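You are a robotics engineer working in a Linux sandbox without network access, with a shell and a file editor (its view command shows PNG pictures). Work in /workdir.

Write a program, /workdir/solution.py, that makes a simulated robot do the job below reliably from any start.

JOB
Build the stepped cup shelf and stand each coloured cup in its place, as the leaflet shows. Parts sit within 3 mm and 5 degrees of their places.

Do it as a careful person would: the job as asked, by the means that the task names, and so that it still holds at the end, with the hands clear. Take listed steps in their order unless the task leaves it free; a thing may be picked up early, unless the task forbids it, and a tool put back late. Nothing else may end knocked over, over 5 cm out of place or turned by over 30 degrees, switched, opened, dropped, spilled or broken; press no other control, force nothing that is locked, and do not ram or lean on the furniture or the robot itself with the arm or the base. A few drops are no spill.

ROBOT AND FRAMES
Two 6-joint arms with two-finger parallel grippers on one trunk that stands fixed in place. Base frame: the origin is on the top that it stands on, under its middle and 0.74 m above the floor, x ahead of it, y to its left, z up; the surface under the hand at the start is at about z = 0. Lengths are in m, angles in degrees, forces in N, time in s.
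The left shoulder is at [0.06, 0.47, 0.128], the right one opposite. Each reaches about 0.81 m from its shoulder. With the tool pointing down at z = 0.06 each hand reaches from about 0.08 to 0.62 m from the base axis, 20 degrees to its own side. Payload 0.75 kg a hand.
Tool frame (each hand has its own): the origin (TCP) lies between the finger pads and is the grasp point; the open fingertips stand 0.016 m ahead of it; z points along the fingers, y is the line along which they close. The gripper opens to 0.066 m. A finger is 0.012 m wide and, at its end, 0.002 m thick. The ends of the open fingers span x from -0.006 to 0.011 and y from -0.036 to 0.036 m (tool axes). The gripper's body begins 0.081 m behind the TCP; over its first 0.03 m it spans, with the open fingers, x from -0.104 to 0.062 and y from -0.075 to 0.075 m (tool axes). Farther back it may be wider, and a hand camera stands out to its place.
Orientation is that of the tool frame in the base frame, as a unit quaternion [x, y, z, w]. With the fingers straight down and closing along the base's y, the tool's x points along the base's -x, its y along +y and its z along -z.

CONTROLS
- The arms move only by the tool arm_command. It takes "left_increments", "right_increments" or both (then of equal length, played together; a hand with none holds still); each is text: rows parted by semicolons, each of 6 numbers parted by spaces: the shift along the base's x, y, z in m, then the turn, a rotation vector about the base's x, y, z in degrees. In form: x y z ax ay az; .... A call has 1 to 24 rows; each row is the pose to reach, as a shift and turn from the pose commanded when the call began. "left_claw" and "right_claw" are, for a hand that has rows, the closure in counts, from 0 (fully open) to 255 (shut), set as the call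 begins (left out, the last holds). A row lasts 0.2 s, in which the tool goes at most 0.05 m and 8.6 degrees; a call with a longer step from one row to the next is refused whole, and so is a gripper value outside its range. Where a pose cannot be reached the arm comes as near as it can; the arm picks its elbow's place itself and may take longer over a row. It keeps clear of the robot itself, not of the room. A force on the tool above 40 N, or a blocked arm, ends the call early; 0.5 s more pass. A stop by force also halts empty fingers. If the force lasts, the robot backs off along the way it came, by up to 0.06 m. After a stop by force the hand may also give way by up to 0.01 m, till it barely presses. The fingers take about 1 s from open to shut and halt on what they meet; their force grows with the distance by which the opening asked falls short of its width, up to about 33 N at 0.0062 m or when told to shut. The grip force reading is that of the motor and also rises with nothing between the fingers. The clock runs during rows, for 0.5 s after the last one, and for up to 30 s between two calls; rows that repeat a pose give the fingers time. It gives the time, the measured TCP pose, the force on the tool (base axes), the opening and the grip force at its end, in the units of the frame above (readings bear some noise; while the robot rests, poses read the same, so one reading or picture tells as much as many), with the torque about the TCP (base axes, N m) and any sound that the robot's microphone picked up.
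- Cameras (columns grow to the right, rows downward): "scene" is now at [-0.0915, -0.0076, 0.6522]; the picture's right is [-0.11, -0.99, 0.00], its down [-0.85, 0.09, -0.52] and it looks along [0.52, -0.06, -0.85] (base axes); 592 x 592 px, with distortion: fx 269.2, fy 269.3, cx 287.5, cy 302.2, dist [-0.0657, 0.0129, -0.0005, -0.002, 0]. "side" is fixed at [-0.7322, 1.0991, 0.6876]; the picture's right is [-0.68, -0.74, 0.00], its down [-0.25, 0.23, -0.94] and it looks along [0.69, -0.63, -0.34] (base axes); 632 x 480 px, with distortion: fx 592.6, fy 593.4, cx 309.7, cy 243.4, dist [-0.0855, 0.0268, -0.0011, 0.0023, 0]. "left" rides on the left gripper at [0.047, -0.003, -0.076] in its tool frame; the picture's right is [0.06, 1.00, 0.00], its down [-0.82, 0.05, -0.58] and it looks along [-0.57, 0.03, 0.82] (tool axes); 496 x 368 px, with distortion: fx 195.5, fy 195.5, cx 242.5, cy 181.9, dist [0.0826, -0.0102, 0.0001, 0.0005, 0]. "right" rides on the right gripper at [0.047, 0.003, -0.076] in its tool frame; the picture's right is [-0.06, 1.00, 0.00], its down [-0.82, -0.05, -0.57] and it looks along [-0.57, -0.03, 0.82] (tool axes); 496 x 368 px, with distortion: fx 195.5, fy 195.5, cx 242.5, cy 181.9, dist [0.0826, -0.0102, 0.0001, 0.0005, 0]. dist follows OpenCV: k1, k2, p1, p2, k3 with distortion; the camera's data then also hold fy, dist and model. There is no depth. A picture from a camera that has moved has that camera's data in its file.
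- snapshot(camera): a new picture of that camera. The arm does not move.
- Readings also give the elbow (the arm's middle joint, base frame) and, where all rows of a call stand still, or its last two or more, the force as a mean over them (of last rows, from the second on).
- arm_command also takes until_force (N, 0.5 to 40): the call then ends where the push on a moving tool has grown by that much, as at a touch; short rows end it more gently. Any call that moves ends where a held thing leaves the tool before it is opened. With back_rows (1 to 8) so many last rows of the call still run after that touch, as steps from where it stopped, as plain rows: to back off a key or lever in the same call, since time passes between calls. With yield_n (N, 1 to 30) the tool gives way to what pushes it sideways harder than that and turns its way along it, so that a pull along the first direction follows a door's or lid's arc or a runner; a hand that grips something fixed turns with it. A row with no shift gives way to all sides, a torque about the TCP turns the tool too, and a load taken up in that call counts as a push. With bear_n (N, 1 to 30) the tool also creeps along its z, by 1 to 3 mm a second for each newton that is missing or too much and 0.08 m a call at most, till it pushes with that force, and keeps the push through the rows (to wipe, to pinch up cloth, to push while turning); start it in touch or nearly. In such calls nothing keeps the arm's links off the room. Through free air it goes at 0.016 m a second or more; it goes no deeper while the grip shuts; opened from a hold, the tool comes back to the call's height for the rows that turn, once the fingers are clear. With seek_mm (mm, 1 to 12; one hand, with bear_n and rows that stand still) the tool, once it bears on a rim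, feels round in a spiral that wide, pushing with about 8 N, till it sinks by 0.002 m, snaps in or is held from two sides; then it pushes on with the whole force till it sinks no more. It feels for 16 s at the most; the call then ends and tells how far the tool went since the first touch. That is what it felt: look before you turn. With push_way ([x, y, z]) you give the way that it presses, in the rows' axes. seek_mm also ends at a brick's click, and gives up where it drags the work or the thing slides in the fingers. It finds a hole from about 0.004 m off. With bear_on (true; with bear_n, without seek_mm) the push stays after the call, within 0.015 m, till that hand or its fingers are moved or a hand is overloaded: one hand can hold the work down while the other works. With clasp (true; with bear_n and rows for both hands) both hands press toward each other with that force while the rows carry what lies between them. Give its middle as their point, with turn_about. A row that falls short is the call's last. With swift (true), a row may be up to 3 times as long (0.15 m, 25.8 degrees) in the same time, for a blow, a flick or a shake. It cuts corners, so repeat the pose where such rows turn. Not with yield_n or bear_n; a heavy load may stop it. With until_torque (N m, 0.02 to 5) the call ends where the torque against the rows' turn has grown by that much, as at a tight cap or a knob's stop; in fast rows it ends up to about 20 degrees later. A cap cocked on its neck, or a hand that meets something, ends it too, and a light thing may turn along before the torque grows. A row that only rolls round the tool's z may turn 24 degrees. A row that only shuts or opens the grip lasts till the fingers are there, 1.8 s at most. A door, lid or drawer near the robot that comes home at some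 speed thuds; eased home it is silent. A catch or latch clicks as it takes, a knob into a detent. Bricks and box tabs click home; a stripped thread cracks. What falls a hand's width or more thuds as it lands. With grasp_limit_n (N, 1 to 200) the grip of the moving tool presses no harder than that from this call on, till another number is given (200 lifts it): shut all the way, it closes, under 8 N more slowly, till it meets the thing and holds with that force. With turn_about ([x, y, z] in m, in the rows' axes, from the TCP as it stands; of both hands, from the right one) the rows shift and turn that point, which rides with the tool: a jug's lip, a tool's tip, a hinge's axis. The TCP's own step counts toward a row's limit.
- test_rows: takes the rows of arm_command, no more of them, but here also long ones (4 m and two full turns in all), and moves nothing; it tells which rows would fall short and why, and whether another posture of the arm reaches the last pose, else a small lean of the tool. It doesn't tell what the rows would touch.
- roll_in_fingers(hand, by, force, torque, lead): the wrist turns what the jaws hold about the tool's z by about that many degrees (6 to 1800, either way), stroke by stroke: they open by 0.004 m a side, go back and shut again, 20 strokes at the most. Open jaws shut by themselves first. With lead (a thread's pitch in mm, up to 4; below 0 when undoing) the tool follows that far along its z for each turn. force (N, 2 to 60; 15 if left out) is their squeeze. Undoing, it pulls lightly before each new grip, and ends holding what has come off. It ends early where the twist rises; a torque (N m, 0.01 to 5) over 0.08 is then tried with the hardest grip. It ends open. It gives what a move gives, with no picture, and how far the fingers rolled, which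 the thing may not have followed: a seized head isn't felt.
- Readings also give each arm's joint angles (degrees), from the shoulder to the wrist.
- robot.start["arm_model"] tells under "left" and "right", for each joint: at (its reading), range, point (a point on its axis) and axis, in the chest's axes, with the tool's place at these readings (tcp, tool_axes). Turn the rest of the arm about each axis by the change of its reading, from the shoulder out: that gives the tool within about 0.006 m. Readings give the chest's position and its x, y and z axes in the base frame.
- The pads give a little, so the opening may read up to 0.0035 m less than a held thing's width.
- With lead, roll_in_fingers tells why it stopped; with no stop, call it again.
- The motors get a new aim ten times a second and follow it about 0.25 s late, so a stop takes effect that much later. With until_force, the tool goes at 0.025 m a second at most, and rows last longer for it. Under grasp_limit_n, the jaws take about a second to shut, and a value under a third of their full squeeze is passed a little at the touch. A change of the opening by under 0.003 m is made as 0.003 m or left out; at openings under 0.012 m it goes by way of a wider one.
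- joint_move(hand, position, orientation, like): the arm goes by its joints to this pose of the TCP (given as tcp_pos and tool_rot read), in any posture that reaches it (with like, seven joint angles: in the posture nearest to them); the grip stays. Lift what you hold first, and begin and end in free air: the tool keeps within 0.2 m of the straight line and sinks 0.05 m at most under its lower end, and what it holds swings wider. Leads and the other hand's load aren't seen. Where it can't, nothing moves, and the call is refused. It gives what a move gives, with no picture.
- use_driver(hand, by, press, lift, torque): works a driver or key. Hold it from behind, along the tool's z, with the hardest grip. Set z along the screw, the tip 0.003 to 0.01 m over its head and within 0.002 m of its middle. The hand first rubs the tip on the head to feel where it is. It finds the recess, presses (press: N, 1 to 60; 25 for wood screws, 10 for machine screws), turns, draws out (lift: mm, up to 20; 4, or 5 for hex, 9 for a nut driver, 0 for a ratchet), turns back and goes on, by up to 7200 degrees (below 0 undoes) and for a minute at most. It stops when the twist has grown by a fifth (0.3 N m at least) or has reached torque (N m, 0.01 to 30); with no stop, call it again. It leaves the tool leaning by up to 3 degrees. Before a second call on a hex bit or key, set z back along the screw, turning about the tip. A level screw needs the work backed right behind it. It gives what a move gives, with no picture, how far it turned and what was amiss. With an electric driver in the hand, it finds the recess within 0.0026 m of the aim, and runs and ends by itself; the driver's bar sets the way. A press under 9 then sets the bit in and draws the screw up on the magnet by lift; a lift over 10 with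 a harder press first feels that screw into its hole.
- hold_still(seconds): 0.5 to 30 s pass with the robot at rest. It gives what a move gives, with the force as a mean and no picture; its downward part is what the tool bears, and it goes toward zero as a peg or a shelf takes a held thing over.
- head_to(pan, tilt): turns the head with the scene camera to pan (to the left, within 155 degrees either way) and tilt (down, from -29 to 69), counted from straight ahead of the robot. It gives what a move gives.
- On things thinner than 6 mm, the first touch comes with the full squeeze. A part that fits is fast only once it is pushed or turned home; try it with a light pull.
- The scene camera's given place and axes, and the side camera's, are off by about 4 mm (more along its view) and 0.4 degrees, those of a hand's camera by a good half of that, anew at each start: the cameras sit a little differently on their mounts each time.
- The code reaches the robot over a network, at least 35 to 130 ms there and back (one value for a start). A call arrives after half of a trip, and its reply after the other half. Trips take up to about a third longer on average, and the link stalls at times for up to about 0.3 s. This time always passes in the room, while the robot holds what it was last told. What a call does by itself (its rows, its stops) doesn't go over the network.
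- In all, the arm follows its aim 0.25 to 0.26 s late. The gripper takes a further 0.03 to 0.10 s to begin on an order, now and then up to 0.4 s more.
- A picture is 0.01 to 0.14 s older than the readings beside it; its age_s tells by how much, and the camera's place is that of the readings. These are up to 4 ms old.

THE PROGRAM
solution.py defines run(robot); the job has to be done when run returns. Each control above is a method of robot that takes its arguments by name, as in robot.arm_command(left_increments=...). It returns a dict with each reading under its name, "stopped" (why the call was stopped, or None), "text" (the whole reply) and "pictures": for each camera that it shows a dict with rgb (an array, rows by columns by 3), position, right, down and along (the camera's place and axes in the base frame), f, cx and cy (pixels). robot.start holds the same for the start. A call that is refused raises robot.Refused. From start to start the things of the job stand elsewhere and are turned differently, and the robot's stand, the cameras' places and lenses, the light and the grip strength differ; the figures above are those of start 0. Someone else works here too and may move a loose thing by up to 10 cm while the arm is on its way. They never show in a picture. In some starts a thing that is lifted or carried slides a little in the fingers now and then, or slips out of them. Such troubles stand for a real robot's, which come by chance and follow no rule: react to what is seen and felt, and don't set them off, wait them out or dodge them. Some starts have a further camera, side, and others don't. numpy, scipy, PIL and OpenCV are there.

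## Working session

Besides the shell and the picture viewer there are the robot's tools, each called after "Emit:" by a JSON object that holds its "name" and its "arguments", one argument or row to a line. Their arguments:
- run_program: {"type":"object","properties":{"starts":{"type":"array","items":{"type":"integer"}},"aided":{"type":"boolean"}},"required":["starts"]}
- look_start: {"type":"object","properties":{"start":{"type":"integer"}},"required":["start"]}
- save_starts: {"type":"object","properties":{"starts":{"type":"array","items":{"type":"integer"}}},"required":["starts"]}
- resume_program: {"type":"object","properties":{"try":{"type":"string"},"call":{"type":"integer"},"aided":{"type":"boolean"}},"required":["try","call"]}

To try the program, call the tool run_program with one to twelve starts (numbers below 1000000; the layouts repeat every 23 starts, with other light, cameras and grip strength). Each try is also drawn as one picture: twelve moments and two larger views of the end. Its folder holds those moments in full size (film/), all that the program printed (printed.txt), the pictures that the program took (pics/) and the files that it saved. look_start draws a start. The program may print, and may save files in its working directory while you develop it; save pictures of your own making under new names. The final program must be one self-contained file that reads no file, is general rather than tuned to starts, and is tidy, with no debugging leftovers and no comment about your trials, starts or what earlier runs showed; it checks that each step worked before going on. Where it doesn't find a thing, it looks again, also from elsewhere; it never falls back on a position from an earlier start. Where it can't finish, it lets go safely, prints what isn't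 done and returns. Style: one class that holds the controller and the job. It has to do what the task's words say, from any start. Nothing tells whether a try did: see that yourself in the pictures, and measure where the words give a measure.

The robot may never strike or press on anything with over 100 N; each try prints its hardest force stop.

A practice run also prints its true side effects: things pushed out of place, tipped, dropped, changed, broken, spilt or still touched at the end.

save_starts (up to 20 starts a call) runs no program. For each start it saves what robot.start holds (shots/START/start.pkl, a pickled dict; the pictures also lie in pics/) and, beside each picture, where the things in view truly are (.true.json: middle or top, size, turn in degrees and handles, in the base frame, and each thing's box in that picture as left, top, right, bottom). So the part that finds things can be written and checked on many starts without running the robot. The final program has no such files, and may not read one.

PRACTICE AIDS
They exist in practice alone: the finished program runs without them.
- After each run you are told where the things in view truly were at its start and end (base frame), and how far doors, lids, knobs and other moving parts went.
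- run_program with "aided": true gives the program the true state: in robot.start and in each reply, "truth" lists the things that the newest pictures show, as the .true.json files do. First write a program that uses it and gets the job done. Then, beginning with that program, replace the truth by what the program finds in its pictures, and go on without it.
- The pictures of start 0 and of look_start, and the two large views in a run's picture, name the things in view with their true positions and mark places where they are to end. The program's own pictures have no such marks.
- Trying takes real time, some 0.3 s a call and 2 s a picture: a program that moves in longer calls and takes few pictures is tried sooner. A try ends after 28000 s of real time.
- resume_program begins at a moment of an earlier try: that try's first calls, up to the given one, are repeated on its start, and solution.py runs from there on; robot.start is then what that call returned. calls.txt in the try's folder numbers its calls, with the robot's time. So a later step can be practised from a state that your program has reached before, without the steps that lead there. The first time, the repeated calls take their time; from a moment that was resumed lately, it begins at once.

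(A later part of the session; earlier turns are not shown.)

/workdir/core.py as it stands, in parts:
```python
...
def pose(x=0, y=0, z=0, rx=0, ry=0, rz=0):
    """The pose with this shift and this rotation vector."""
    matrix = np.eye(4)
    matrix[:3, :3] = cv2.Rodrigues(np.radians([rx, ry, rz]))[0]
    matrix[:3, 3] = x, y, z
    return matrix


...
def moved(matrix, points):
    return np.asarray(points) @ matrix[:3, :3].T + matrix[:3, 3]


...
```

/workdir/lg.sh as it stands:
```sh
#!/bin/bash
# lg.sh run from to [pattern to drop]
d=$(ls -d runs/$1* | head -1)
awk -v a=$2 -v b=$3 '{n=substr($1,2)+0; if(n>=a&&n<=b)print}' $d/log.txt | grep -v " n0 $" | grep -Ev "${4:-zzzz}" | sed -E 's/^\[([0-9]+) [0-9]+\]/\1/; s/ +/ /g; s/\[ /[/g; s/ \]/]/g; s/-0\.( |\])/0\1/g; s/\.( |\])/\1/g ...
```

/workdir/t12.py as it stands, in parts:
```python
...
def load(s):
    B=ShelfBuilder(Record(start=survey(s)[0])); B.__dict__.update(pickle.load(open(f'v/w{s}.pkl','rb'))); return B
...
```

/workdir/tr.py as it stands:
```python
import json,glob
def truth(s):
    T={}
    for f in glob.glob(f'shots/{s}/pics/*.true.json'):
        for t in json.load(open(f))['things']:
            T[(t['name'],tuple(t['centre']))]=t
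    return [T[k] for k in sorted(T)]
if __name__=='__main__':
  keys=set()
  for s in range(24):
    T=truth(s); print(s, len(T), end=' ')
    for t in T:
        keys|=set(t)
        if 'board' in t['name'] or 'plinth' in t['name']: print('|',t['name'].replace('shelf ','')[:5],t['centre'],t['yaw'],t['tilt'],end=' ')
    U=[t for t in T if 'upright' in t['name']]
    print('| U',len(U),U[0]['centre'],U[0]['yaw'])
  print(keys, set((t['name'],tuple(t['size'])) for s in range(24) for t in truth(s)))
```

View /workdir/v/m.png

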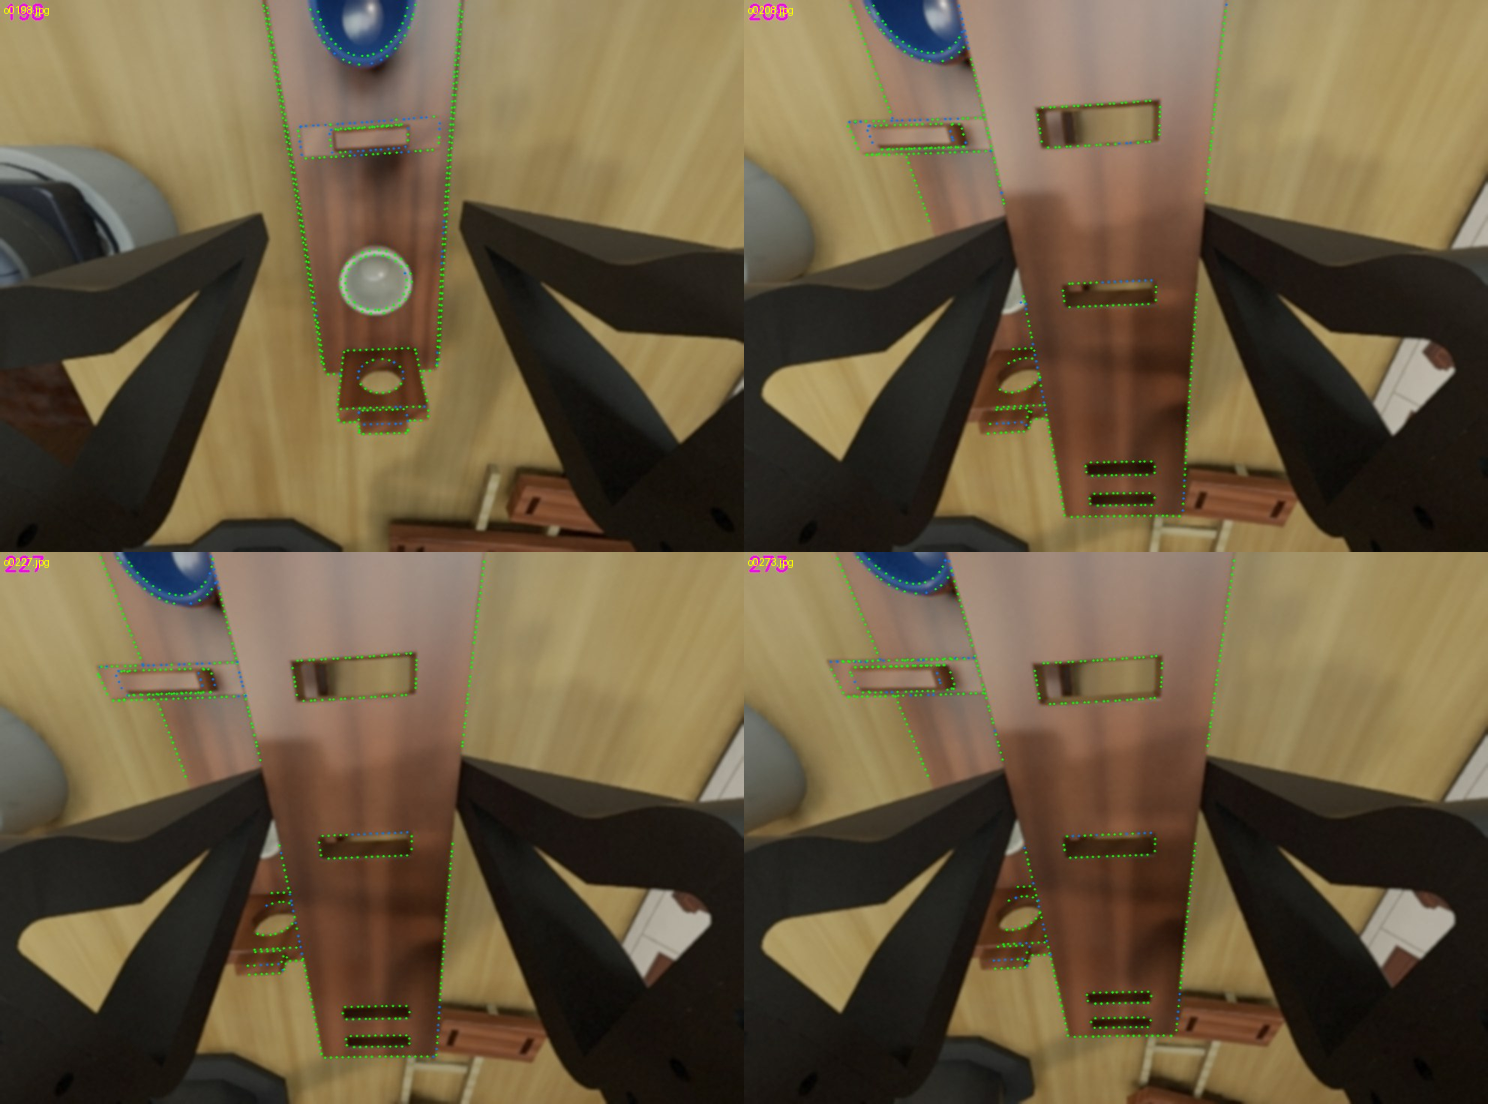

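```bash
cd /workdir; cat > t32.py <<'E'
# truth (base frame) of plinth, uprights on it, and a named part, per call
import pickle,sys,glob
from dev import *
d=glob.glob(f'runs/{sys.argv[1]}*')[0]; name=sys.argv[2]; want=list(map(int,sys.argv[3:]))
for n,nm,k,r in pickle.load(open(d+'/calls.pkl','rb')):
    if n in want:
        T=r.get('truth') or []; P=[t for t in T if 'plinth' in t['name']][0]; Pm=pose(*np.array(P['centre'])*1000,rz=P['yaw'])
        f=lambda t:'(%.1f %.1f %.0f y%.0f t%s)'%(*moved(inv(Pm),np.array(t['centre'])*1000),t['yaw'],t['tilt'])
        print(n,P['centre'][:2],P['yaw'],*[f(t) for t in T if name in t['name']],'U',*[f(t) for t in T if 'upright' in t['name'] and abs(moved(inv(Pm),np.array(t['centre'])*1000)[1])<30])
E
python3 t32.py 017_start9 long 198 214 215 219 220 237 238 239 269 270 271 320 321 322; ./lg.sh 017_start9 343 402 "TEXT|fit (upright|green|red|white|blue|yellow|short|medium|fingers)|claw|look" | cut -c1-100 | awk '{printf "%s | ", $0} /follow/{print ""}' | cut -c1-330
```

```text
198 [0.192, 0.03] -86.0 (431.0 142.3 6 y-1 t0) U (-30.1 0.1 40 y94 t0) (-132.3 0.2 40 y94 t0) (132.2 -1.2 40 y94 t0)
214 [0.192, 0.03] -86.0 (-1.1 -1.9 89 y-86 t0) U (-30.1 0.1 40 y94 t0) (-132.3 0.2 40 y94 t0) (132.2 -1.2 40 y94 t0)
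215 [0.192, 0.03] -86.0 (-4.1 -1.7 84 y-86 t3) U (-31.1 0.2 40 y94 t2) (-132.3 0.2 40 y94 t0) (130.2 -1.1 40 y94 t3)
219 [0.192, 0.03] -86.0 (-0.2 -3.0 91 y-86 t0) U (-30.1 0.1 40 y94 t0) (-132.3 0.2 40 y94 t0) (131.2 -1.2 40 y94 t0)
220 [0.192, 0.03] -86.0 (-3.2 -2.8 85 y-86 t1) U (-32.1 0.2 40 y94 t3) (-132.3 0.2 40 y94 t0) (130.2 -1.1 40 y94 t2)
237 [0.192, 0.03] -86.0 (-0.1 -1.0 89 y-86 t0) U (-30.1 0.1 40 y94 t0) (-132.3 0.2 40 y94 t0) (131.2 -1.2 40 y94 t0)
238 [0.192, 0.03] -86.0 (-2.1 -1.9 80 y-86 t2) U (-31.1 -0.8 41 y94 t2) (-132.3 0.2 40 y94 t0) (130.3 -0.1 40 y94 t2)
239 [0.192, 0.03] -86.0 (-4.1 -1.7 80 y-86 t2) U (-32.1 -0.8 41 y94 t3) (-132.3 0.2 40 y94 t1) (130.2 -1.1 40 y94 t3)
269 [0.192, 0.03] -86.0 (-0.1 -1.0 87 y-86 t0) U (-30.1 -0.9 40 y94 t0) (-132.3 0.2 40 y94 t0) (131.3 -0.2 40 y94 t0)
270 [0.192, 0.03] -86.0 (-1.1 -0.9 80 y-86 t2) U (-31.1 -0.8 40 y94 t1) (-133.3 0.3 40 y94 t1) (131.3 -0.2 40 y94 t1)
271 [0.192, 0.03] -86.0 (-3.1 -0.8 80 y-86 t2) U (-31.1 -0.8 40 y94 t2) (-133.3 0.3 40 y94 t2) (130.3 -0.1 40 y94 t2)
320 [0.192, 0.03] -86.0 (-1.9 1.1 87 y-85 t1) U (-30.1 -0.9 40 y94 t0) (-132.3 0.2 40 y94 t0) (132.2 -1.2 40 y94 t0)
321 [0.192, 0.03] -86.0 (-0.9 1.1 80 y-85 t2) U (-31.1 0.2 41 y94 t1) (-132.3 0.2 40 y94 t0) (132.2 -1.2 40 y94 t0)
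322 [0.192, 0.03] -86.0 (-3.9 1.3 80 y-85 t2) U (-32.1 0.2 41 y94 t3) (-134.3 0.4 40 y94 t3) (131.2 -1.2 40 y94 t2)
343 follow 1 miss [1 0.2] F [-0.9 -1 -3.7] | 
343 ===== build_in 5 cpu 41 | 345 travel right [190.8 25.5 133.5] room 27 | 346 fit plinth 6 m0.44 n283 [0 0.1 0.1 0 0 -0.1] | 346 plinth true-est [-1.9 1.5 0 0.4] | 346 PICK long right lean 0 ease 0.77 cost 0.18 [361 -392.2 18.6] | 348 travel right [363.5 -392.2 81.1] room 27 | 349 plinth true-est [-1.9 1.5 0 0.4] | 349 fit lon
354 follow 1 miss [1.9 -0.2] F [-0.8 -1.3 -5.3] | 
354 PUT long  | 357 travel right [265.6 30.7 135.4] room 30 | 358 fit long 1 m0.60 n265 [-0.5 0 1.1 0.1 0.4 -0.3] | 358 fit plinth 6 m0.40 n150 [-0.1 -0.1 0 0 0 0] | 358 plinth true-est [-1.9 1.4 0 0.4] | 358 held true-est [-2.5 -0.4 -2] yaw -86/-86.6 tilt 0/0.6 | 362 settle 3 [0.7 -1.3] | 363 follow 1 miss [1.4 4.2] F [2.3 6.2 
364 follow 1 miss [2 9.7] F [2.1 5.1 12.9] | 
366 fit long 1 m0.59 n263 [0 0 0.2 -0.3 2 -0.1] | 366 fit plinth 6 m0.42 n148 [0.1 -0.1 0 0 0 0] | 366 plinth true-est [-2 1.5 0 0.4] | 366 held true-est [-2.6 0.2 -1.8] yaw -86/-86.6 tilt 1/1.9 | 371 settle 4 [0.8 1.9] | 372 follow 1 miss [1.5 4.7] F [0.7 4 5.8] | 
373 follow 1 miss [2.6 9.8] F [0.8 4.2 13.2] | 
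375 fit long 1 m0.61 n256 [0.1 0 -0.1 -0.1 2.1 0] | 375 fit plinth 6 m0.39 n148 [-0.1 -0.1 0 0 0 0] | 375 plinth true-est [-2 1.6 0 0.4] | 375 held true-est [-3 0.4 -2.2] yaw -86/-86.6 tilt 2/2.1 | 377 settle 1 [0.5 0.1] | 378 follow 1 miss [2 7.3] F [1.6 5.2 11.1] | 
380 fit long 1 m0.63 n248 [0.1 0 0 -0.1 3.5 0] | 380 fit plinth 6 m0.42 n192 [0 0.2 0.2 0 0 0] | 380 plinth true-est [-2 1.6 0 0.4] | 380 held true-est [-2.7 0.3 -2] yaw -86/-86.5 tilt 3/3.3 | 383 settle 2 [0.2 -1.8] | 384 follow 1 miss [1.5 9.2] F [2 9.6 8.1] | 
386 fit long 1 m0.67 n221 [0.5 0 0 0.1 9 -0.2] | 386 fit plinth 6 m0.42 n125 [0.3 0.2 0.2 0 0 0] | 386 plinth true-est [-2.2 1.3 0 0.3] | 386 held true-est [-2.6 -0.2 -1.1] yaw -86/-87.0 tilt 4/4.3 | 397 settle 10 [14.2 -19.9] | 397 TROUBLE the right hand does not get to its place | 397 RECOVER | 398 follow 1 miss [38.9 -46.6] F
398 PUT long  | 400 travel right [115.9 24.1 134.3] room -1 | 401 fit long 1 m0.62 n189 [0.5 0.1 0.2 -0.3 10.7 -0.4] | 401 fit plinth 6 m0.07 n190 [-0.1 0.3 0.3 0 0 0] | 401 TROUBLE in recover the shelf is not where it was | 401 RECOVER | 402 follow 1 miss [27.1 -50.3] F [-0.1 1.7 0.7] | 
```

```bash
cd /workdir && ls && wc -l src/*.py && cat src/a_head.py src/b_init.py
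```

```text
base.py
base2.py
cal7.pkl
core.py
crop.py
dev.py
e1.py
ed.py
fing.py
fit.py
geo.py
kin.py
leaf.py
leaf2.py
lg.sh
mk.py
mm.py
mont.py
mot.py
old_experiment.py
pics
rect1.py
rp.py
runs
shots
solution.py
src
src_014
src_015
start0
t1.py
t10.py
t11.py
t12.py
t13.py
t14.py
t15.py
t16.py
t17.py
t18.py
t19.py
t2.py
t20.py
t21.py
t22.py
t23.py
t24.py
t25.py
t26.py
t27.py
t28.py
t29.py
t3.py
t30.py
t31.py
t32.py
t4.py
t5.py
t6.py
t7.py
t8.py
t9.py
tr.py
v
  129 src/a_head.py
   16 src/b_init.py
  218 src/c_vision.py
  178 src/d_survey.py
  291 src/e_arm.py
  129 src/f_plan.py
  291 src/g_job.py
  185 src/z_dbg.py
 1437 total
"""Builds the stepped cup shelf and stands the cups in their places.

Lengths are in mm and angles in degrees; a pose is a 4 x 4 matrix in the base frame.
"""
from functools import reduce
from itertools import permutations, product
from types import SimpleNamespace as Record

import cv2
import numpy as np
from numpy.linalg import inv, norm
from scipy.spatial import ConvexHull, cKDTree
from scipy.spatial.transform import Rotation

# The leaflet: what goes where along the plinth, and on which tier, in order.
STEPS = (("upright", -132, 0), ("upright", -30, 0), ("upright", 132, 0), ("white", 51, 0), ("blue", -81, 0),
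         ("long", 0, 1), ("upright", -110, 1), ("upright", 20, 1), ("upright", 110, 1),
         ("green", 65, 1), ("yellow", -45, 1),
         ("medium", 0, 2), ("upright", -88, 2), ("upright", -8, 2), ("red", 65, 2),
         ("short", -48, 3), ("white", -48, 3))
TIER = 68
PLINTH_SLOTS = (-132, -30, 132)
BOARDS = {"long": (290, (-132, -110, -30, 20, 110, 132)), "medium": (246, (-110, -88, -8, 20, 110)),
          "short": (110, (-40, 40))}
# The cups, with the shares of red, green and blue in their colours.
CUPS = {"blue": (0.08, 0.26, 0.66), "red": (0.82, 0.09, 0.08), "green": (0.21, 0.53, 0.26),
        "yellow": (0.55, 0.41, 0.04), "white": (0.34, 0.35, 0.31)}
CUP_PROFILE = ((10.5, -15.5), (13.0, -9.5), (17.5, -1.5), (20.3, 8.5), (22, 14.7))
RIM = 3
PLAIN, DARK, COLOURED = range(3)

# The mix of the red, green and blue shares that tells a material from its surroundings,
# and by how much it exceeds the table's.
TINTS = {"wood": ((1, -2, 1), 0.13), "white": ((-1, -1, 2), 0.3), "blue": ((-1, -1, 2), 0.9),
         "green": ((-2, 2, 0), 0.55), "yellow": ((1, 1, -2), 0.35), "red": ((2, -2, 0), 0.9)}

# The arm: each joint's link and axis, its range with a margin, and the lag that friction causes.
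LINKS = (((0, 0, 0), 2), ((0, 0, 0), 1), ((59.55, 0, 300), 1), ((0, 0, 200), 2), ((0, 0, 100), 1), ((0, 0, 199.8), 2))
JOINT_RANGE = np.array([(-150, 150), (-90, 70), (36, 168), (-110, 110), (15, 122), (-172, 172)]).T
FRICTION = np.array([0.22, 0.65, 0.5, 0.2, 0.18, 0.3])
OPENING = 66
HOVER = 50
CUP_GRIP = 14
SITE_X, SITE_Y = (160, 180, 200), 40
PARKING = (280, 480, 300)
# Distance, lean and roll of the hand for a look at the whole shelf, and where the fingers leave the view free.
VIEWPOINTS = ((330, 20, 0), (240, 10, 50), (210, 20, -40))
SIGHT = np.array([-0.26, 0, 0.97])
# Shifts and turns with which a part is offered to its joint, one after another.
OFFERS = ((0, 0, 0), (0, 0, 0), (1.5, 0, 0), (-1.5, 0, 0), (0, 1.5, 0), (0, -1.5, 0), (0, 0, 0.6), (0, 0, -0.6),
          (1.7, 1.7, 0), (-1.7, -1.7, 0), (1.7, -1.7, 0), (-1.7, 1.7, 0), (3, 0, 0), (-3, 0, 0), (0, 3, 0), (0, -3, 0))
# How far the joints' readings and the hand's seat on the wrist may be off,
# and by how much that may change from one picture to the next.
ARM_DOUBT = (0.7, 0.6, 0.6, 2.5, 2.5, 2.5, 0.6, 0.6, 0.8, 0.25, 0.25, 0.1)
ARM_DRIFT = (0.015, 0.025, 0.025, 0.025, 0.025, 0.03, 0.15, 0.15, 0.15, 0.02, 0.02, 0.02)

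# One finger, from the plane of its pad outward: what it may hide, and the outline of its tip.
FINGER_SHADE = (((-8, -1, 19), (8, -1, 19), (8, 4, 19), (-8, 4, 19), (22, -1, -45), (22, 42, -45),
                 (-20, -1, -45), (-20, 42, -45), (-20, 2, -75), (-20, 40, -75)),
                ((30, 3, -52), (30, 30, -52), (26, 3, -43), (26, 30, -43), (30, 3, -62), (30, 30, -62),
                 (0, 3, -78), (0, 32, -78), (0, 3, -43), (0, 30, -43)))
FINGER_BODY = ((-3, 9, 2, 16), (-7, 12, 11, 1), (-13, 16, 23, -20), (-20, 22, 38, -45), (-20, 30, 42, -65))
FINGER_TIP = ((9, 22.5, -5), (8.4, 0, 16), (-2.2, 0, 16), (-9, 1.85, -5))

# The map of the table.
CELL = 3
MAP_X, MAP_Y = np.meshgrid(np.arange(-90, 750, CELL), np.arange(-840, 660, CELL), indexing="ij")


def pose(x=0, y=0, z=0, rx=0, ry=0, rz=0):
    """The pose with this shift and this rotation vector."""
    matrix = np.eye(4)
    matrix[:3, :3] = cv2.Rodrigues(np.radians([rx, ry, rz]))[0]
    matrix[:3, 3] = x, y, z
    return matrix


def numbers(matrix):
    """The shift and the rotation vector of a pose."""
    return np.r_[matrix[:3, 3], Rotation.from_matrix(matrix[:3, :3]).as_rotvec(degrees=True)]


def moved(matrix, points):
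    return np.asarray(points) @ matrix[:3, :3].T + matrix[:3, 3]


def heading(matrix):
    return np.degrees(np.arctan2(matrix[1, 0], matrix[0, 0]))


def upright_at(matrix, z):
    """The pose without its tilt, at this height."""
    return pose(*matrix[:2, 3], z, rz=heading(matrix))


def between(start, end, shift, turn):
    """Poses along the straight way from one pose to another, no more than this shift and turn apart."""
    way, spin = (end - start)[:3, 3], numbers(inv(start) @ end)[3:]
    count = 1 + int(max(norm(way) / shift, norm(spin) / turn))
    return [pose(*way * share) @ start @ pose(0, 0, 0, *spin * share) for share in np.arange(1, count + 1) / count]


def grid(*ranges):
    return np.array(list(product(*ranges)), float)


def ring(radius, z, count=12):
    angle = np.linspace(0, 2 * np.pi, count, endpoint=False)
    return np.c_[radius * np.cos(angle), radius * np.sin(angle), np.full(count, z)]


def drum(radius, height):
    return np.vstack([ring(radius, 0), ring(radius, height)])


def solid(points):
    """The planes that bound the convex hull of the points."""
    return np.unique(ConvexHull(points).equations.round(5), axis=0)


# Points on the gripper's body, in the tool's frame, and on the forearm.
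GRIPPER_BODY = np.vstack([grid(np.linspace(-45, 62, 8), np.linspace(-75, 75, 7), (-81,)),
                          grid(np.linspace(-104, 62, 7), (-45, -15, 15, 45), (-85, -111)),
                          grid((64,), (-21, 21), (-64,)), grid((77,), (-21, 21), (-83,)),
                          grid((-104, -45, 10, 70), (-55, 0, 55), (-150,)), ring(45, -200, 8)])
FOREARM = np.vstack([ring(38, z, 8) for z in (100, 50, 0, -60, -120)])


class ShelfBuilder:
    """Looks, plans and moves the two arms till the shelf stands."""

    def __init__(self, robot):
        self.robot = robot
        self.shapes = self.make_shapes()
        self.arms = [self.make_arm("left", 1), self.make_arm("right", -1)]
        self.plinth = self.make_part("plinth", "built", pose(z=12))
        self.parts = [self.make_part(kind, "fixed", pose(x, y))
                      for kind, x, y in (("post", 0, 0), ("foot", 60, 470), ("foot", 60, -470))]
        self.walls = np.zeros((0, 3))
        self.shelf_lost = self.shelf_sure = False
        self.permits = {}
        self.table = self.bare = self.clutter = self.site = None
        # The uncertainty of both arms' offsets and of the shelf's shift and turn.
        self.covariance = np.diag(np.r_[ARM_DOUBT, ARM_DOUBT, 8, 8, 1.5] ** 2)
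```

```bash
cd /workdir && cat src/c_vision.py src/d_survey.py
```

```text
    # ------------------------------------------------------------------ shapes

    @staticmethod
    def make_part(kind, state, place):
        """A thing on the table; its state is fixed, racked, loose, held or built."""
        return Record(kind=kind, state=state, pose=place, step=None, origin=None, failures=[])

    @staticmethod
    def shape(material, solids, lines=(), rings=()):
        """A model: convex solids, and points on its edges.

        A line is (start, end, what lies to its left); a ring is (pose, radius, what lies inside, slope
        of the wall), where a ring with a slope counts only where the wall turns out of sight.
        """
        rows = []
        for start, end, mark in lines:
            span = np.subtract(end, start)
            for share in np.linspace(1.5 / norm(span), 1 - 1.5 / norm(span), int(norm(span)) - 2):
                rows.append([*(start + share * span), *(span / norm(span)), 0, 0, 0, mark])
        for frame, radius, mark, slope in rings:
            for out in ring(1, 0, 96):
                wall = np.zeros(3) if slope is None else (out - [0, 0, slope]) / np.hypot(1, slope)
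                rows.append([*moved(frame, radius * out), *frame[:3, :3] @ [-out[1], out[0], 0], *wall, mark])
        rows = np.reshape(rows, (-1, 10))
        corners = np.vstack([*solids, rows[:, :3]])
        return Record(material=material, pieces=solids, solids=[solid(piece) for piece in solids],
                      points=rows[:, :3], tangents=rows[:, 3:6], walls=rows[:, 6:9], marks=rows[:, 9],
                      radius=norm(corners, axis=1).max(), height=np.ptp(corners[:, 2]))

    def wooden(self, boxes, slots=(), rings=()):
        """A model of boxes (length, width, bottom, top) with slots (x, z of the face)."""
        solids = [grid((-a / 2, a / 2), (-b / 2, b / 2), (low, high)) for a, b, low, high in boxes]
        lines = [(c[i], c[i | bit], PLAIN) for c in solids for i in range(8) for bit in (1, 2, 4) if not i & bit]
        for x, z in slots:
            mouth = grid((x - 4.5, x + 4.5), (-15.5, 15.5), (z,))[[0, 2, 3, 1]][::np.sign(z)]
            lines += [(mouth[i - 1], mouth[i], DARK) for i in range(4)]
        return self.shape("wood", solids, lines, rings)

    def make_shapes(self):
        shapes = {kind: self.wooden([(length, 58, -6, 6)], list(product(slots, (-6, 6))))
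                  for kind, (length, slots) in BOARDS.items()}
        shapes["plinth"] = self.wooden([(310, 104, -12, -2), (300, 94, -2, 12)], [(x, 12) for x in PLINTH_SLOTS])
        shapes["upright"] = self.wooden([(12, 58, -28, 28), (8, 30, 28, 38), (8, 30, -38, -28)],
                                        rings=[(pose(x, ry=90), 16.5, PLAIN, None) for x in (-6, 6)])
        radii, heights = np.array(CUP_PROFILE).T
        levels = np.linspace(heights[0], heights[-1], 17)
        wall = np.interp(levels, heights, radii)
        rings = [(pose(z=z), radius, PLAIN, slope) for z, radius, slope in zip(levels, wall, np.gradient(wall, levels))]
        rings += [(pose(z=heights[-1]), radii[-1], COLOURED, None), (pose(z=heights[-1]), radii[-1] - RIM, DARK, None)]
        bowl = np.vstack([ring(radius, z, 24) for radius, z in CUP_PROFILE])
        shapes.update({colour: self.shape(colour, [bowl], rings=rings) for colour in CUPS})
        tips = [(np.add(FINGER_TIP, (0, OPENING / 2, 0)) * (1, side, 1))[::side] for side in (1, -1)]
        shapes["fingers"] = self.shape(None, [], [(tip[i], tip[i + 1], DARK) for tip in tips for i in range(3)])
        sheet = np.array([(0, -210, 0), (0, 210, 0), (145, 210, 262), (145, -210, 262)])
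        shapes["leaflet"] = self.shape("white", [np.vstack([sheet, grid((160,), (-210, 210), (0, 262))])],
                                       [(sheet[i - 1], sheet[i], PLAIN) for i in range(4)])
        shapes["rack"] = self.shape(None, [grid((-102, 102), (-87, 87), (-8, 8))])
        shapes["post"] = self.shape(None, [drum(54, 10), np.vstack([drum(36, 70), ring(30, 450) - (105, 0, 0)])])
        shapes["foot"] = self.shape(None, [drum(108, 20), drum(70, 90), drum(48, 150)])
        return shapes

    # ------------------------------------------------------------------ pictures

    @staticmethod
    def make_view(picture):
        image = cv2.GaussianBlur(picture["rgb"].astype(np.float32), (0, 0), 0.7)
        eye = pose(*np.multiply(picture["position"], 1000))
        eye[:3, :3] = Rotation.from_matrix(np.c_[picture["right"], picture["down"], picture["along"]]).as_matrix()
        lens = [[picture["f"], 0, picture["cx"]], [0, picture.get("fy", picture["f"]), picture["cy"]], [0, 0, 1]]
        return Record(image=image, eye=eye, lens=np.array(lens), dist=np.array(picture.get("dist", [0] * 5), float),
                      slopes=[cv2.Sobel(image, -1, dx, 1 - dx, scale=0.125) for dx in (1, 0)],
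                      free=np.pad(np.ones(np.subtract(image.shape[:2], 6), np.uint8), 3))

    @staticmethod
    def project(view, points):
        seen = moved(inv(view.eye), points)
        x, y = (seen[:, :2] / np.maximum(seen[:, 2:], 1e-3)).T
        r2 = np.minimum(x * x + y * y, 3)
        k1, k2, p1, p2, k3 = view.dist
        gain = 1 + r2 * (k1 + r2 * (k2 + r2 * k3))
        bent = np.c_[x * gain + 2 * p1 * x * y + p2 * (r2 + 2 * x * x), y * gain + 2 * p2 * x * y + p1 * (r2 + 2 * y * y)]
        return np.clip(bent @ view.lens[:2, :2] + view.lens[:2, 2], -1e4, 1e4)

    @staticmethod
    def rays(view, pixels):
        flat = cv2.undistortPoints(pixels.reshape(-1, 1, 2), view.lens, view.dist)[:, 0]
        return np.c_[flat, np.ones(len(flat))] @ view.eye[:3, :3].T

    @staticmethod
    def sample(image, pixels):
        return cv2.remap(image, pixels.astype(np.float32), None, cv2.INTER_LINEAR)

    def cover(self, view, mask, points):
        """Clears the mask where the convex hull of the points shows."""
        seen = moved(inv(view.eye), points)
        corners = np.asarray(points)[ConvexHull(seen[:, :2] / np.maximum(seen[:, 2:], 1)).vertices]
        border = np.vstack(np.linspace(corners, np.roll(corners, -1, 0), 10, axis=1))
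        cv2.fillPoly(mask, [self.project(view, border).round().astype(np.int32)], 0)

    def first_hit(self, origin, rays, parts, places, shrink=0.0):
        """How far each ray goes till it meets a part, and that part's index (-1 for none)."""
        reach, index = np.full(len(rays), np.inf), np.full(len(rays), -1)
        units = rays / norm(rays, axis=1)[:, None]
        for i, (part, place) in enumerate(zip(parts, places)):
            shape, offset = self.shapes[part.kind], place[:3, 3] - origin
            near = np.flatnonzero(offset @ offset - (units @ offset) ** 2 < (shape.radius + 2) ** 2)
            for planes in shape.solids:
                normals = planes[:, :3] @ place[:3, :3].T
                rate = rays[near] @ normals.T + 1e-12
                cross = (normals @ offset - planes[:, 3] - shrink) / rate
                enter = np.where(rate < 0, cross, 0).max(1)
                hit = (enter < np.where(rate > 0, cross, np.inf).min(1)) & (enter < reach[near])
                reach[near[hit]], index[near[hit]] = enter[hit], i
        return reach, index

    def outline(self, view, parts, places, others):
        """The points of the parts' edges that ought to show, about four pixels apart."""
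        origin, rows = view.eye[:3, 3], []
        for i, (part, place) in enumerate(zip(parts, places)):
            shape = self.shapes[part.kind]
            points = moved(place, shape.points)
            pixels, sight = self.project(view, points), points - origin
            # A glazed wall that faces downward mirrors the table and shows no edge.
            walls = shape.walls @ place[:3, :3].T
            shown = (np.abs((walls * sight).sum(1)) < 0.07 * norm(sight, axis=1)) & (walls[:, 2] > -0.1)
            k = np.flatnonzero(shown & (self.sample(view.free, pixels[None])[0] > 0) & (sight @ view.eye[:3, 2] > 20))
            along = self.project(view, points[k] + shape.tangents[k] @ place[:3, :3].T) - pixels[k]
            step = norm(along, axis=1) + 1e-9
            keep = np.diff(np.r_[0, np.cumsum(step)] // 4) > 0
            rows.append(np.c_[points[k], pixels[k], along[:, ::-1] * (1, -1) / step[:, None],
                              np.full(len(k), i), shape.marks[k]][keep])
        parts, places, rows = [*parts, *others], [*places, *(part.pose for part in others)], np.vstack(rows)
        rows = rows[self.first_hit(origin, rows[:, :3] - origin, parts, places, 0.3)[0] > 1]
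        if len(rows) < 8:
            return None
        edge = Record(points=rows[:, :3], pixels=rows[:, 3:5], normals=rows[:, 5:7], part=rows[:, 7].astype(int),
                      dark=rows[:, 8] == DARK, weight=np.ones(len(rows)))
        materials = np.array([str(self.shapes[part.kind].material) for part in parts] + [""])
        sides = [materials[self.first_hit(origin, self.rays(view, edge.pixels + side * edge.normals), parts, places)[1]]
                 == materials[edge.part] for side in (0.7, -0.7)]
        tints = np.array([TINTS[name][0] if name in TINTS else (0, 0, 0) for name in materials])
        edge.tint = tints[edge.part] * np.where(rows[:, 8] == COLOURED, 1, sides[0].astype(int) - sides[1])[:, None]
        # Edges that lie side by side blur into one and count for less.
        i, j = cKDTree(edge.pixels).query_pairs(3.6, output_type="ndarray").T
        apart = np.abs(((edge.pixels[i] - edge.pixels[j]) * edge.normals[i]).sum(1))
        crowded = (np.abs((edge.normals[i] * edge.normals[j]).sum(1)) > 0.9) & (apart > 0.5) & (apart < 2.8)
        edge.weight[i[crowded]] = edge.weight[j[crowded]] = 0.3
        return edge

    def edge_candidates(self, view, edge, reach):
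        """For each outline point the five likeliest edges along its normal: offsets and strengths."""
        offsets = np.arange(-reach - 2.0, reach + 3)
        normal = edge.normals[:, None]
        pixels = edge.pixels[:, None] + offsets[:, None] * normal
        colour, dx, dy = (sum(self.sample(layer, pixels + k * normal[..., ::-1] * (1, -1)) for k in (-1.2, 0, 1.2)) / 3
                          for layer in (view.image, *view.slopes))
        across = norm(dx * normal[..., :1] + dy * normal[..., 1:], axis=2)
        along = norm(dx * normal[..., 1:] - dy * normal[..., :1], axis=2)[:, 2:-2]
        before, peak, after = across[:, 1:-3], across[:, 2:-2], across[:, 3:-1]
        strength = np.maximum(peak - along - 0.8, 0) / (colour[:, 2:-2].mean(2) + 25)
        strength /= strength + 0.05
        tint = (colour * edge.tint[:, None]).sum(2) / (colour.sum(2) + 30)
        light = np.log(colour[..., 0] + 10)
        by_tint = np.clip(0.3 + (tint[:, 4:] - tint[:, :-4]) / 0.08, 0.1, 1)
        by_shade = np.clip(0.4 - (light[:, 4:] - light[:, :-4]) / 0.2, 0.15, 1)
        strength *= np.where(edge.tint.any(1)[:, None], by_tint, np.where(edge.dark[:, None], by_shade, 0.8))
        strength *= (peak >= before) & (peak > after) & (self.sample(view.free, pixels[:, 2:-2]) > 0)
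        found = offsets[2:-2] + 0.5 * (before - after) / np.minimum(before - 2 * peak + after, -1e-6)
        best = np.argsort(-strength, axis=1)[:, :5]
        return np.take_along_axis(found, best, 1), np.take_along_axis(strength, best, 1) * edge.weight[:, None]

    def fit(self, view, parts, blocks, ignored=()):
        """Moves the parts' models, as one body, onto the picture's edges.

        A block (frame, root) is a way in which they may move: a shift and a turn in that frame,
        which is the root times a vector of independent unknowns of unit spread.
        """
        def motions(state):
            return [frame @ pose(*root @ state) @ inv(frame) for frame, root in blocks]

        def places(state):
            return [reduce(np.matmul, motions(state)) @ part.pose for part in parts]

        state, random = np.zeros(blocks[0][1].shape[1]), np.random.default_rng(0)
        # The points of one edge err alike, so in the end each is trusted only a little.
        for stage, (widest, trust) in enumerate(((30, 1), (6, 0.4), (3, 0.15))):
            edge = self.outline(view, parts, places(state), self.without(*parts, *ignored))
            if edge is None:
                return Record(match=0, score=0, count=0, edge=None)
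            pull = np.stack([((self.project(view, edge.points + 0.1 * axis) - edge.pixels) * edge.normals).sum(1) * 10
                             for axis in np.eye(3)], 1)
            slope = sum(np.c_[pull @ frame[:3, :3], np.radians(np.cross(edge.points - frame[:3, 3], pull))
                              @ frame[:3, :3]] @ root for frame, root in blocks)
            reach = int(np.clip(2.5 * np.percentile(norm(slope, axis=1), 80), 3, widest))
            found, strength = self.edge_candidates(view, edge, reach)
            tries = np.tile(state, (1 if stage else 20 + 3 * reach, 1))
            tries[1:] += random.normal(size=tries[1:].shape) * random.uniform(0.3, 1.5, (len(tries) - 1, 1))
            for width in np.geomspace(max(reach / 3.5, 1), 0.7, 6 if stage else 10):
                votes = strength * np.exp(-0.5 * ((found - ((tries - state) @ slope.T)[..., None]) / width) ** 2)
                aim, weight = (votes * found).sum(2) / (votes.sum(2) + 1e-9), trust * votes.max(2) / width ** 2
                certainty = slope.T * weight[:, None] @ slope + np.eye(len(state))
                tries = np.linalg.solve(certainty, ((weight * (aim + slope @ state)) @ slope)[..., None])[..., 0]
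            votes = (strength * np.exp(-0.5 * (found - ((tries - state) @ slope.T)[..., None]) ** 2)).max(2)
            scores = votes.sum(1) - 0.5 * (tries ** 2).sum(1)
            best = scores.argmax()
            state = tries[best]
        # A model that has slid along its long edges still matches those: the worst direction counts.
        edge.votes, telling = votes[best], (pull / norm(pull, axis=1)[:, None] @ ring(1, 0, 16).T) ** 2
        return Record(edge=edge, state=state, spread=inv(certainty[best]), motions=motions(state), places=places(state),
                      score=scores[best], count=edge.weight.sum(),
                      match=((edge.votes @ telling + 0.3) / (edge.weight @ telling + 1)).min())

    def refit(self, view, parts, doubt, ignored=(), frame=None):
        """Fits parts whose pose is known but for these six standard deviations."""
        if frame is None:
            frame = pose(*np.mean([part.pose[:3, 3] for part in parts], 0))
        return self.fit(view, parts, [(frame, np.diag(doubt))], ignored)

    # ------------------------------------------------------------------ finding things

    def without(self, *parts):
        return [other for other in self.parts if all(other is not part for part in parts)]

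    def those(self, *states):
        return [part for part in self.parts if part.state in states]

    def on_map(self, view, layer, level):
        """A layer of the picture as seen from above, for things at this height."""
        cells = np.c_[MAP_X.ravel(), MAP_Y.ravel(), np.full(MAP_X.size, level)]
        return self.sample(layer, self.project(view, cells).reshape(*MAP_X.shape, 2))

    def unexplained(self, view, parts):
        """The pixels in which none of these parts shows."""
        mask = view.free.copy()
        for part in parts:
            for piece in self.shapes[part.kind].pieces:
                self.cover(view, mask, moved(part.pose, piece))
        return mask

    def tint(self, view, material):
        """How much each pixel differs from the table toward the material, from 0 to 1."""
        shown = self.on_map(view, view.free, 0) > 0
        middle = shown & (np.hypot(MAP_X - 250, MAP_Y / 2) < 260)
        table = np.median(self.on_map(view, view.image, 0)[middle if middle.sum() > 5000 else shown], 0)
        (mix, excess), light = TINTS[material], view.image.sum(2)
        tint = np.clip((view.image @ np.float32(mix) / (light + 30) - table @ mix / (table.sum() + 30)) / excess, 0, 1)
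        return tint * np.clip(4 * light / table.sum() - 1.4, 0, 1) if material == "white" else tint

    def search(self, view, group, turns, known):
        """The likeliest shifts and turns on the table for a group of parts, given as it would rest at the origin."""
        level, eye = group[0].pose[2, 3], view.eye[:3, 3]
        like = np.where(self.unexplained(view, known), self.tint(view, self.shapes[group[0].kind].material), 0.25)
        evidence = np.float32(self.on_map(view, like - 0.25, level) - 0.25) * self.table
        size = max(self.shapes[part.kind].radius + norm(part.pose[:2, 3]) for part in group)
        half = int(size / CELL) + 10

        def template(near, turn):
            inside = np.zeros((2 * half + 1,) * 2, np.float32)
            for part in group:
                for piece in self.shapes[part.kind].pieces:
                    sight = moved(pose(*near, rz=turn) @ part.pose, piece) - eye
                    flat = (eye[:2] + sight[:, :2] * (level - eye[2]) / sight[:, 2:] - near) / CELL + half
                    cv2.fillConvexPoly(inside, cv2.convexHull(flat[:, ::-1].round().astype(np.int32)), 1)
            around = cv2.dilate(inside, np.ones((7, 7))) - inside
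            return inside / inside.sum() - 0.7 * around / around.sum()

        def best_turns(near):
            """For every cell the best score and its turn, with the parts seen as they would be at this spot."""
            scores = np.array([cv2.filter2D(evidence, -1, template(near, turn), borderType=cv2.BORDER_CONSTANT)
                               for turn in turns])
            return (scores.max(0) + 0.15) * self.table, np.take(turns, scores.argmax(0))

        rough, found = best_turns(eye[:2] + (0.6 * eye[2], 0))[0], []
        while len(found) < 4 and rough.max() > max([0.1] + [0.6 * score for score, _ in found]):
            near = MAP_X.flat[rough.argmax()], MAP_Y.flat[rough.argmax()]
            nearby = np.hypot(MAP_X - near[0], MAP_Y - near[1]) < max(35, 0.7 * size)
            rough[nearby] = 0
            scores, turned = best_turns(near)
            cell = (scores * nearby).argmax()
            found.append((scores.flat[cell], pose(MAP_X.flat[cell], MAP_Y.flat[cell], rz=turned.flat[cell])))
        return found

    def colour(self, view, place):
        """The colour of the cup that stands at this pose."""
        pixels = self.project(view, moved(place, np.vstack([ring(6, 14), ring(12, 14)])))[None]
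        shown = self.sample(view.image, pixels)[self.sample(view.free, pixels) > 0]
        shares = np.median(shown, 0) if len(shown) else np.ones(3)
        return min(CUPS, key=lambda name: norm(shares / (shares.sum() + 1e-6) - CUPS[name]))

    def measure(self, view, part, doubt, ignored=()):
        """Fits a part; a cup has to have its colour, and what has slots to tell its ends apart is tried both ways round."""
        def slots(result):
            edge = result.edge
            return edge.votes[edge.dark].sum() - 0.3 * edge.weight[edge.dark].sum() if edge else 0

        turns = (0, 180) if part.kind in ("plinth", "long", "medium") else (0,)
        results = [self.refit(view, [Record(kind=part.kind, pose=part.pose @ pose(rz=turn))], doubt, [part, *ignored])
                   for turn in turns]
        self.note2 = [(round(float(r.score), 1), round(float(slots(r)), 1), round(float(r.match), 2)) for r in results]
        result = max(results, key=lambda result: result.score + 2 * slots(result))
        if part.kind in CUPS and result.match and self.colour(view, result.places[0]) != part.kind:
            result.match = 0
        return result

    def locate(self, view, group, rests):
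        """Looks anywhere on the table for a group of parts that would rest at the origin in these poses."""
        def models(place):
            return [Record(kind=part.kind, pose=place @ rest) for part, rest in zip(group, rests)]

        kind = group[0].kind
        turns = range(-30, 31, 4) if kind == "leaflet" else range(0, 180 if len(group) in (1, 8) else 360, 4)
        turns = (0,) if kind in CUPS else turns
        doubt = (5, 5, 6, 4, 4, 3) if kind in BOARDS else (15, 15, 6, 0.4, 2, 6) if kind == "leaflet" else (5, 5, 3, 0.4, 0.4, 3)
        found = []
        for score, place in self.search(view, models(pose()), turns, self.without(*group)):
            result = (self.refit(view, models(place), doubt, group) if group[1:]
                      else self.measure(view, models(place)[0], doubt, group))
            if result.match > 0.2 and all(norm((other.pose - result.places[0])[:3, 3]) > 25 for other in self.without(*group)):
                found.append((score + result.match, score, result))
        self.note = [(round(float(s), 2), round(float(r.match), 2)) for _, s, r in sorted(found, key=lambda f: -f[0])]
        merit, _, result = max(found, key=lambda entry: entry[0], default=(0, 0, None))
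        if merit < 0.6:
            return False
        for part, place in zip(group, result.places):
            part.pose = place
        self.parts = self.without(*group) + group
        return True

    def find_table(self, view):
        """Finds the table's far and right edges, beyond which walls may stand."""
        red, green, blue = np.moveaxis(self.on_map(view, view.image / (view.image.sum(2)[..., None] + 30), 0), 2, 0)
        bare = np.uint8((green - blue > 0.085) & (red + blue < 2 * green - 0.04))
        _, labels, stats, _ = cv2.connectedComponentsWithStats(cv2.morphologyEx(bare, cv2.MORPH_OPEN, np.ones((9, 9))))
        top = labels == 1 + stats[1:, cv2.CC_STAT_AREA].argmax()
        sides = ConvexHull(np.c_[MAP_X[top], MAP_Y[top]]).equations
        self.walls = sides[sides[:, 0] - sides[:, 1] > 0.5]
        self.table = (np.stack([MAP_X, MAP_Y], 2) @ self.walls[:, :2].T + self.walls[:, 2]).max(2) < 0

    def find_clutter(self, view):
        """Maps what else lies on the table, and where it is known to be bare."""
        light = np.log(self.on_map(view, view.image.sum(2), 0) + 30)
        marks = np.abs(light - cv2.GaussianBlur(light, (0, 0), 2)) > 0.075

        def shown(parts):
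            return cv2.erode(self.on_map(view, self.unexplained(view, parts), 0), np.ones((9, 9))) > 0

        self.clutter = marks & shown(self.parts)
        # A board may lie on battens, which then stick out from under it.
        _, heaps = cv2.connectedComponents(np.uint8(~shown([part for part in self.parts if part.kind in BOARDS])))
        propped = np.isin(heaps, heaps[cv2.dilate(np.uint8(self.clutter), np.ones((5, 5))) > 0]) & (heaps > 0)
        self.bare = self.table & ~self.clutter & ~propped & shown(self.those("fixed", "racked"))

    def scene_view(self):
        for arm in self.arms:
            self.park(arm)
        return self.mask_arms(self.make_view(self.robot.snapshot(camera="scene")["pictures"]["scene"]))

    def mask_arms(self, view):
        for arm in self.arms:
            joints = [frame[:3, 3] for frame in self.frames(arm, arm.joints)]
            for start, end in zip(joints[1:], joints[2:]):
                self.cover(view, view.free, np.vstack([point + grid(*[(-30, 30)] * 3) for point in (start, end)]))
        return view

    def overviews(self):
        """Pictures of the table: from the head, then from the hands at several places."""
        yield self.scene_view()
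        for x, y in ((330, 300), (330, -300), (300, 100), (300, -100), (100, 250), (100, -250), (380, 450), (380, -450)):
            arm = self.arms[y < 0]
            self.travel(arm, pose(x, y, 310, rz=np.degrees(np.arctan2(y - arm.shoulder[1, 3], x - 60))) @ pose(ry=155))
            yield self.look(arm)

    def survey(self):
        """Finds the leaflet and all parts, the largest first."""
        def group(kind, state, places):
            return [self.make_part(kind, state, pose(*place)) for place in places]

        wanted = [group("leaflet", "fixed", [(0, 0, 0)]), [self.plinth], group("long", "loose", [(0, 0, 12)]),
                  group("upright", "racked", grid((-75, -25, 25, 75), (-44, 44), (44,))),
                  *(group(kind, "loose", [(0, 0, 12)]) for kind in ("medium", "short")),
                  *(group(kind, "loose", [(0, 0, 15.5)]) for kind in (*CUPS, "white"))]
        self.robot.head_to(pan=-8, tilt=55)
        first = None
        for view in self.overviews():
            if first is None:
                first = view
                self.find_table(view)
            wanted = [parts for parts in wanted if not self.locate(view, parts, [part.pose for part in parts])]
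            if all(parts[0].kind == "leaflet" for parts in wanted):
                break
        else:
            raise RuntimeError("cannot find: " + ", ".join(parts[0].kind for parts in wanted))
        self.parts.append(self.make_part("rack", "fixed", self.those("racked")[0].pose @ pose(75, 44, -36)))
        self.find_clutter(first)
        self.plinth.pose = upright_at(self.plinth.pose, 12)
```

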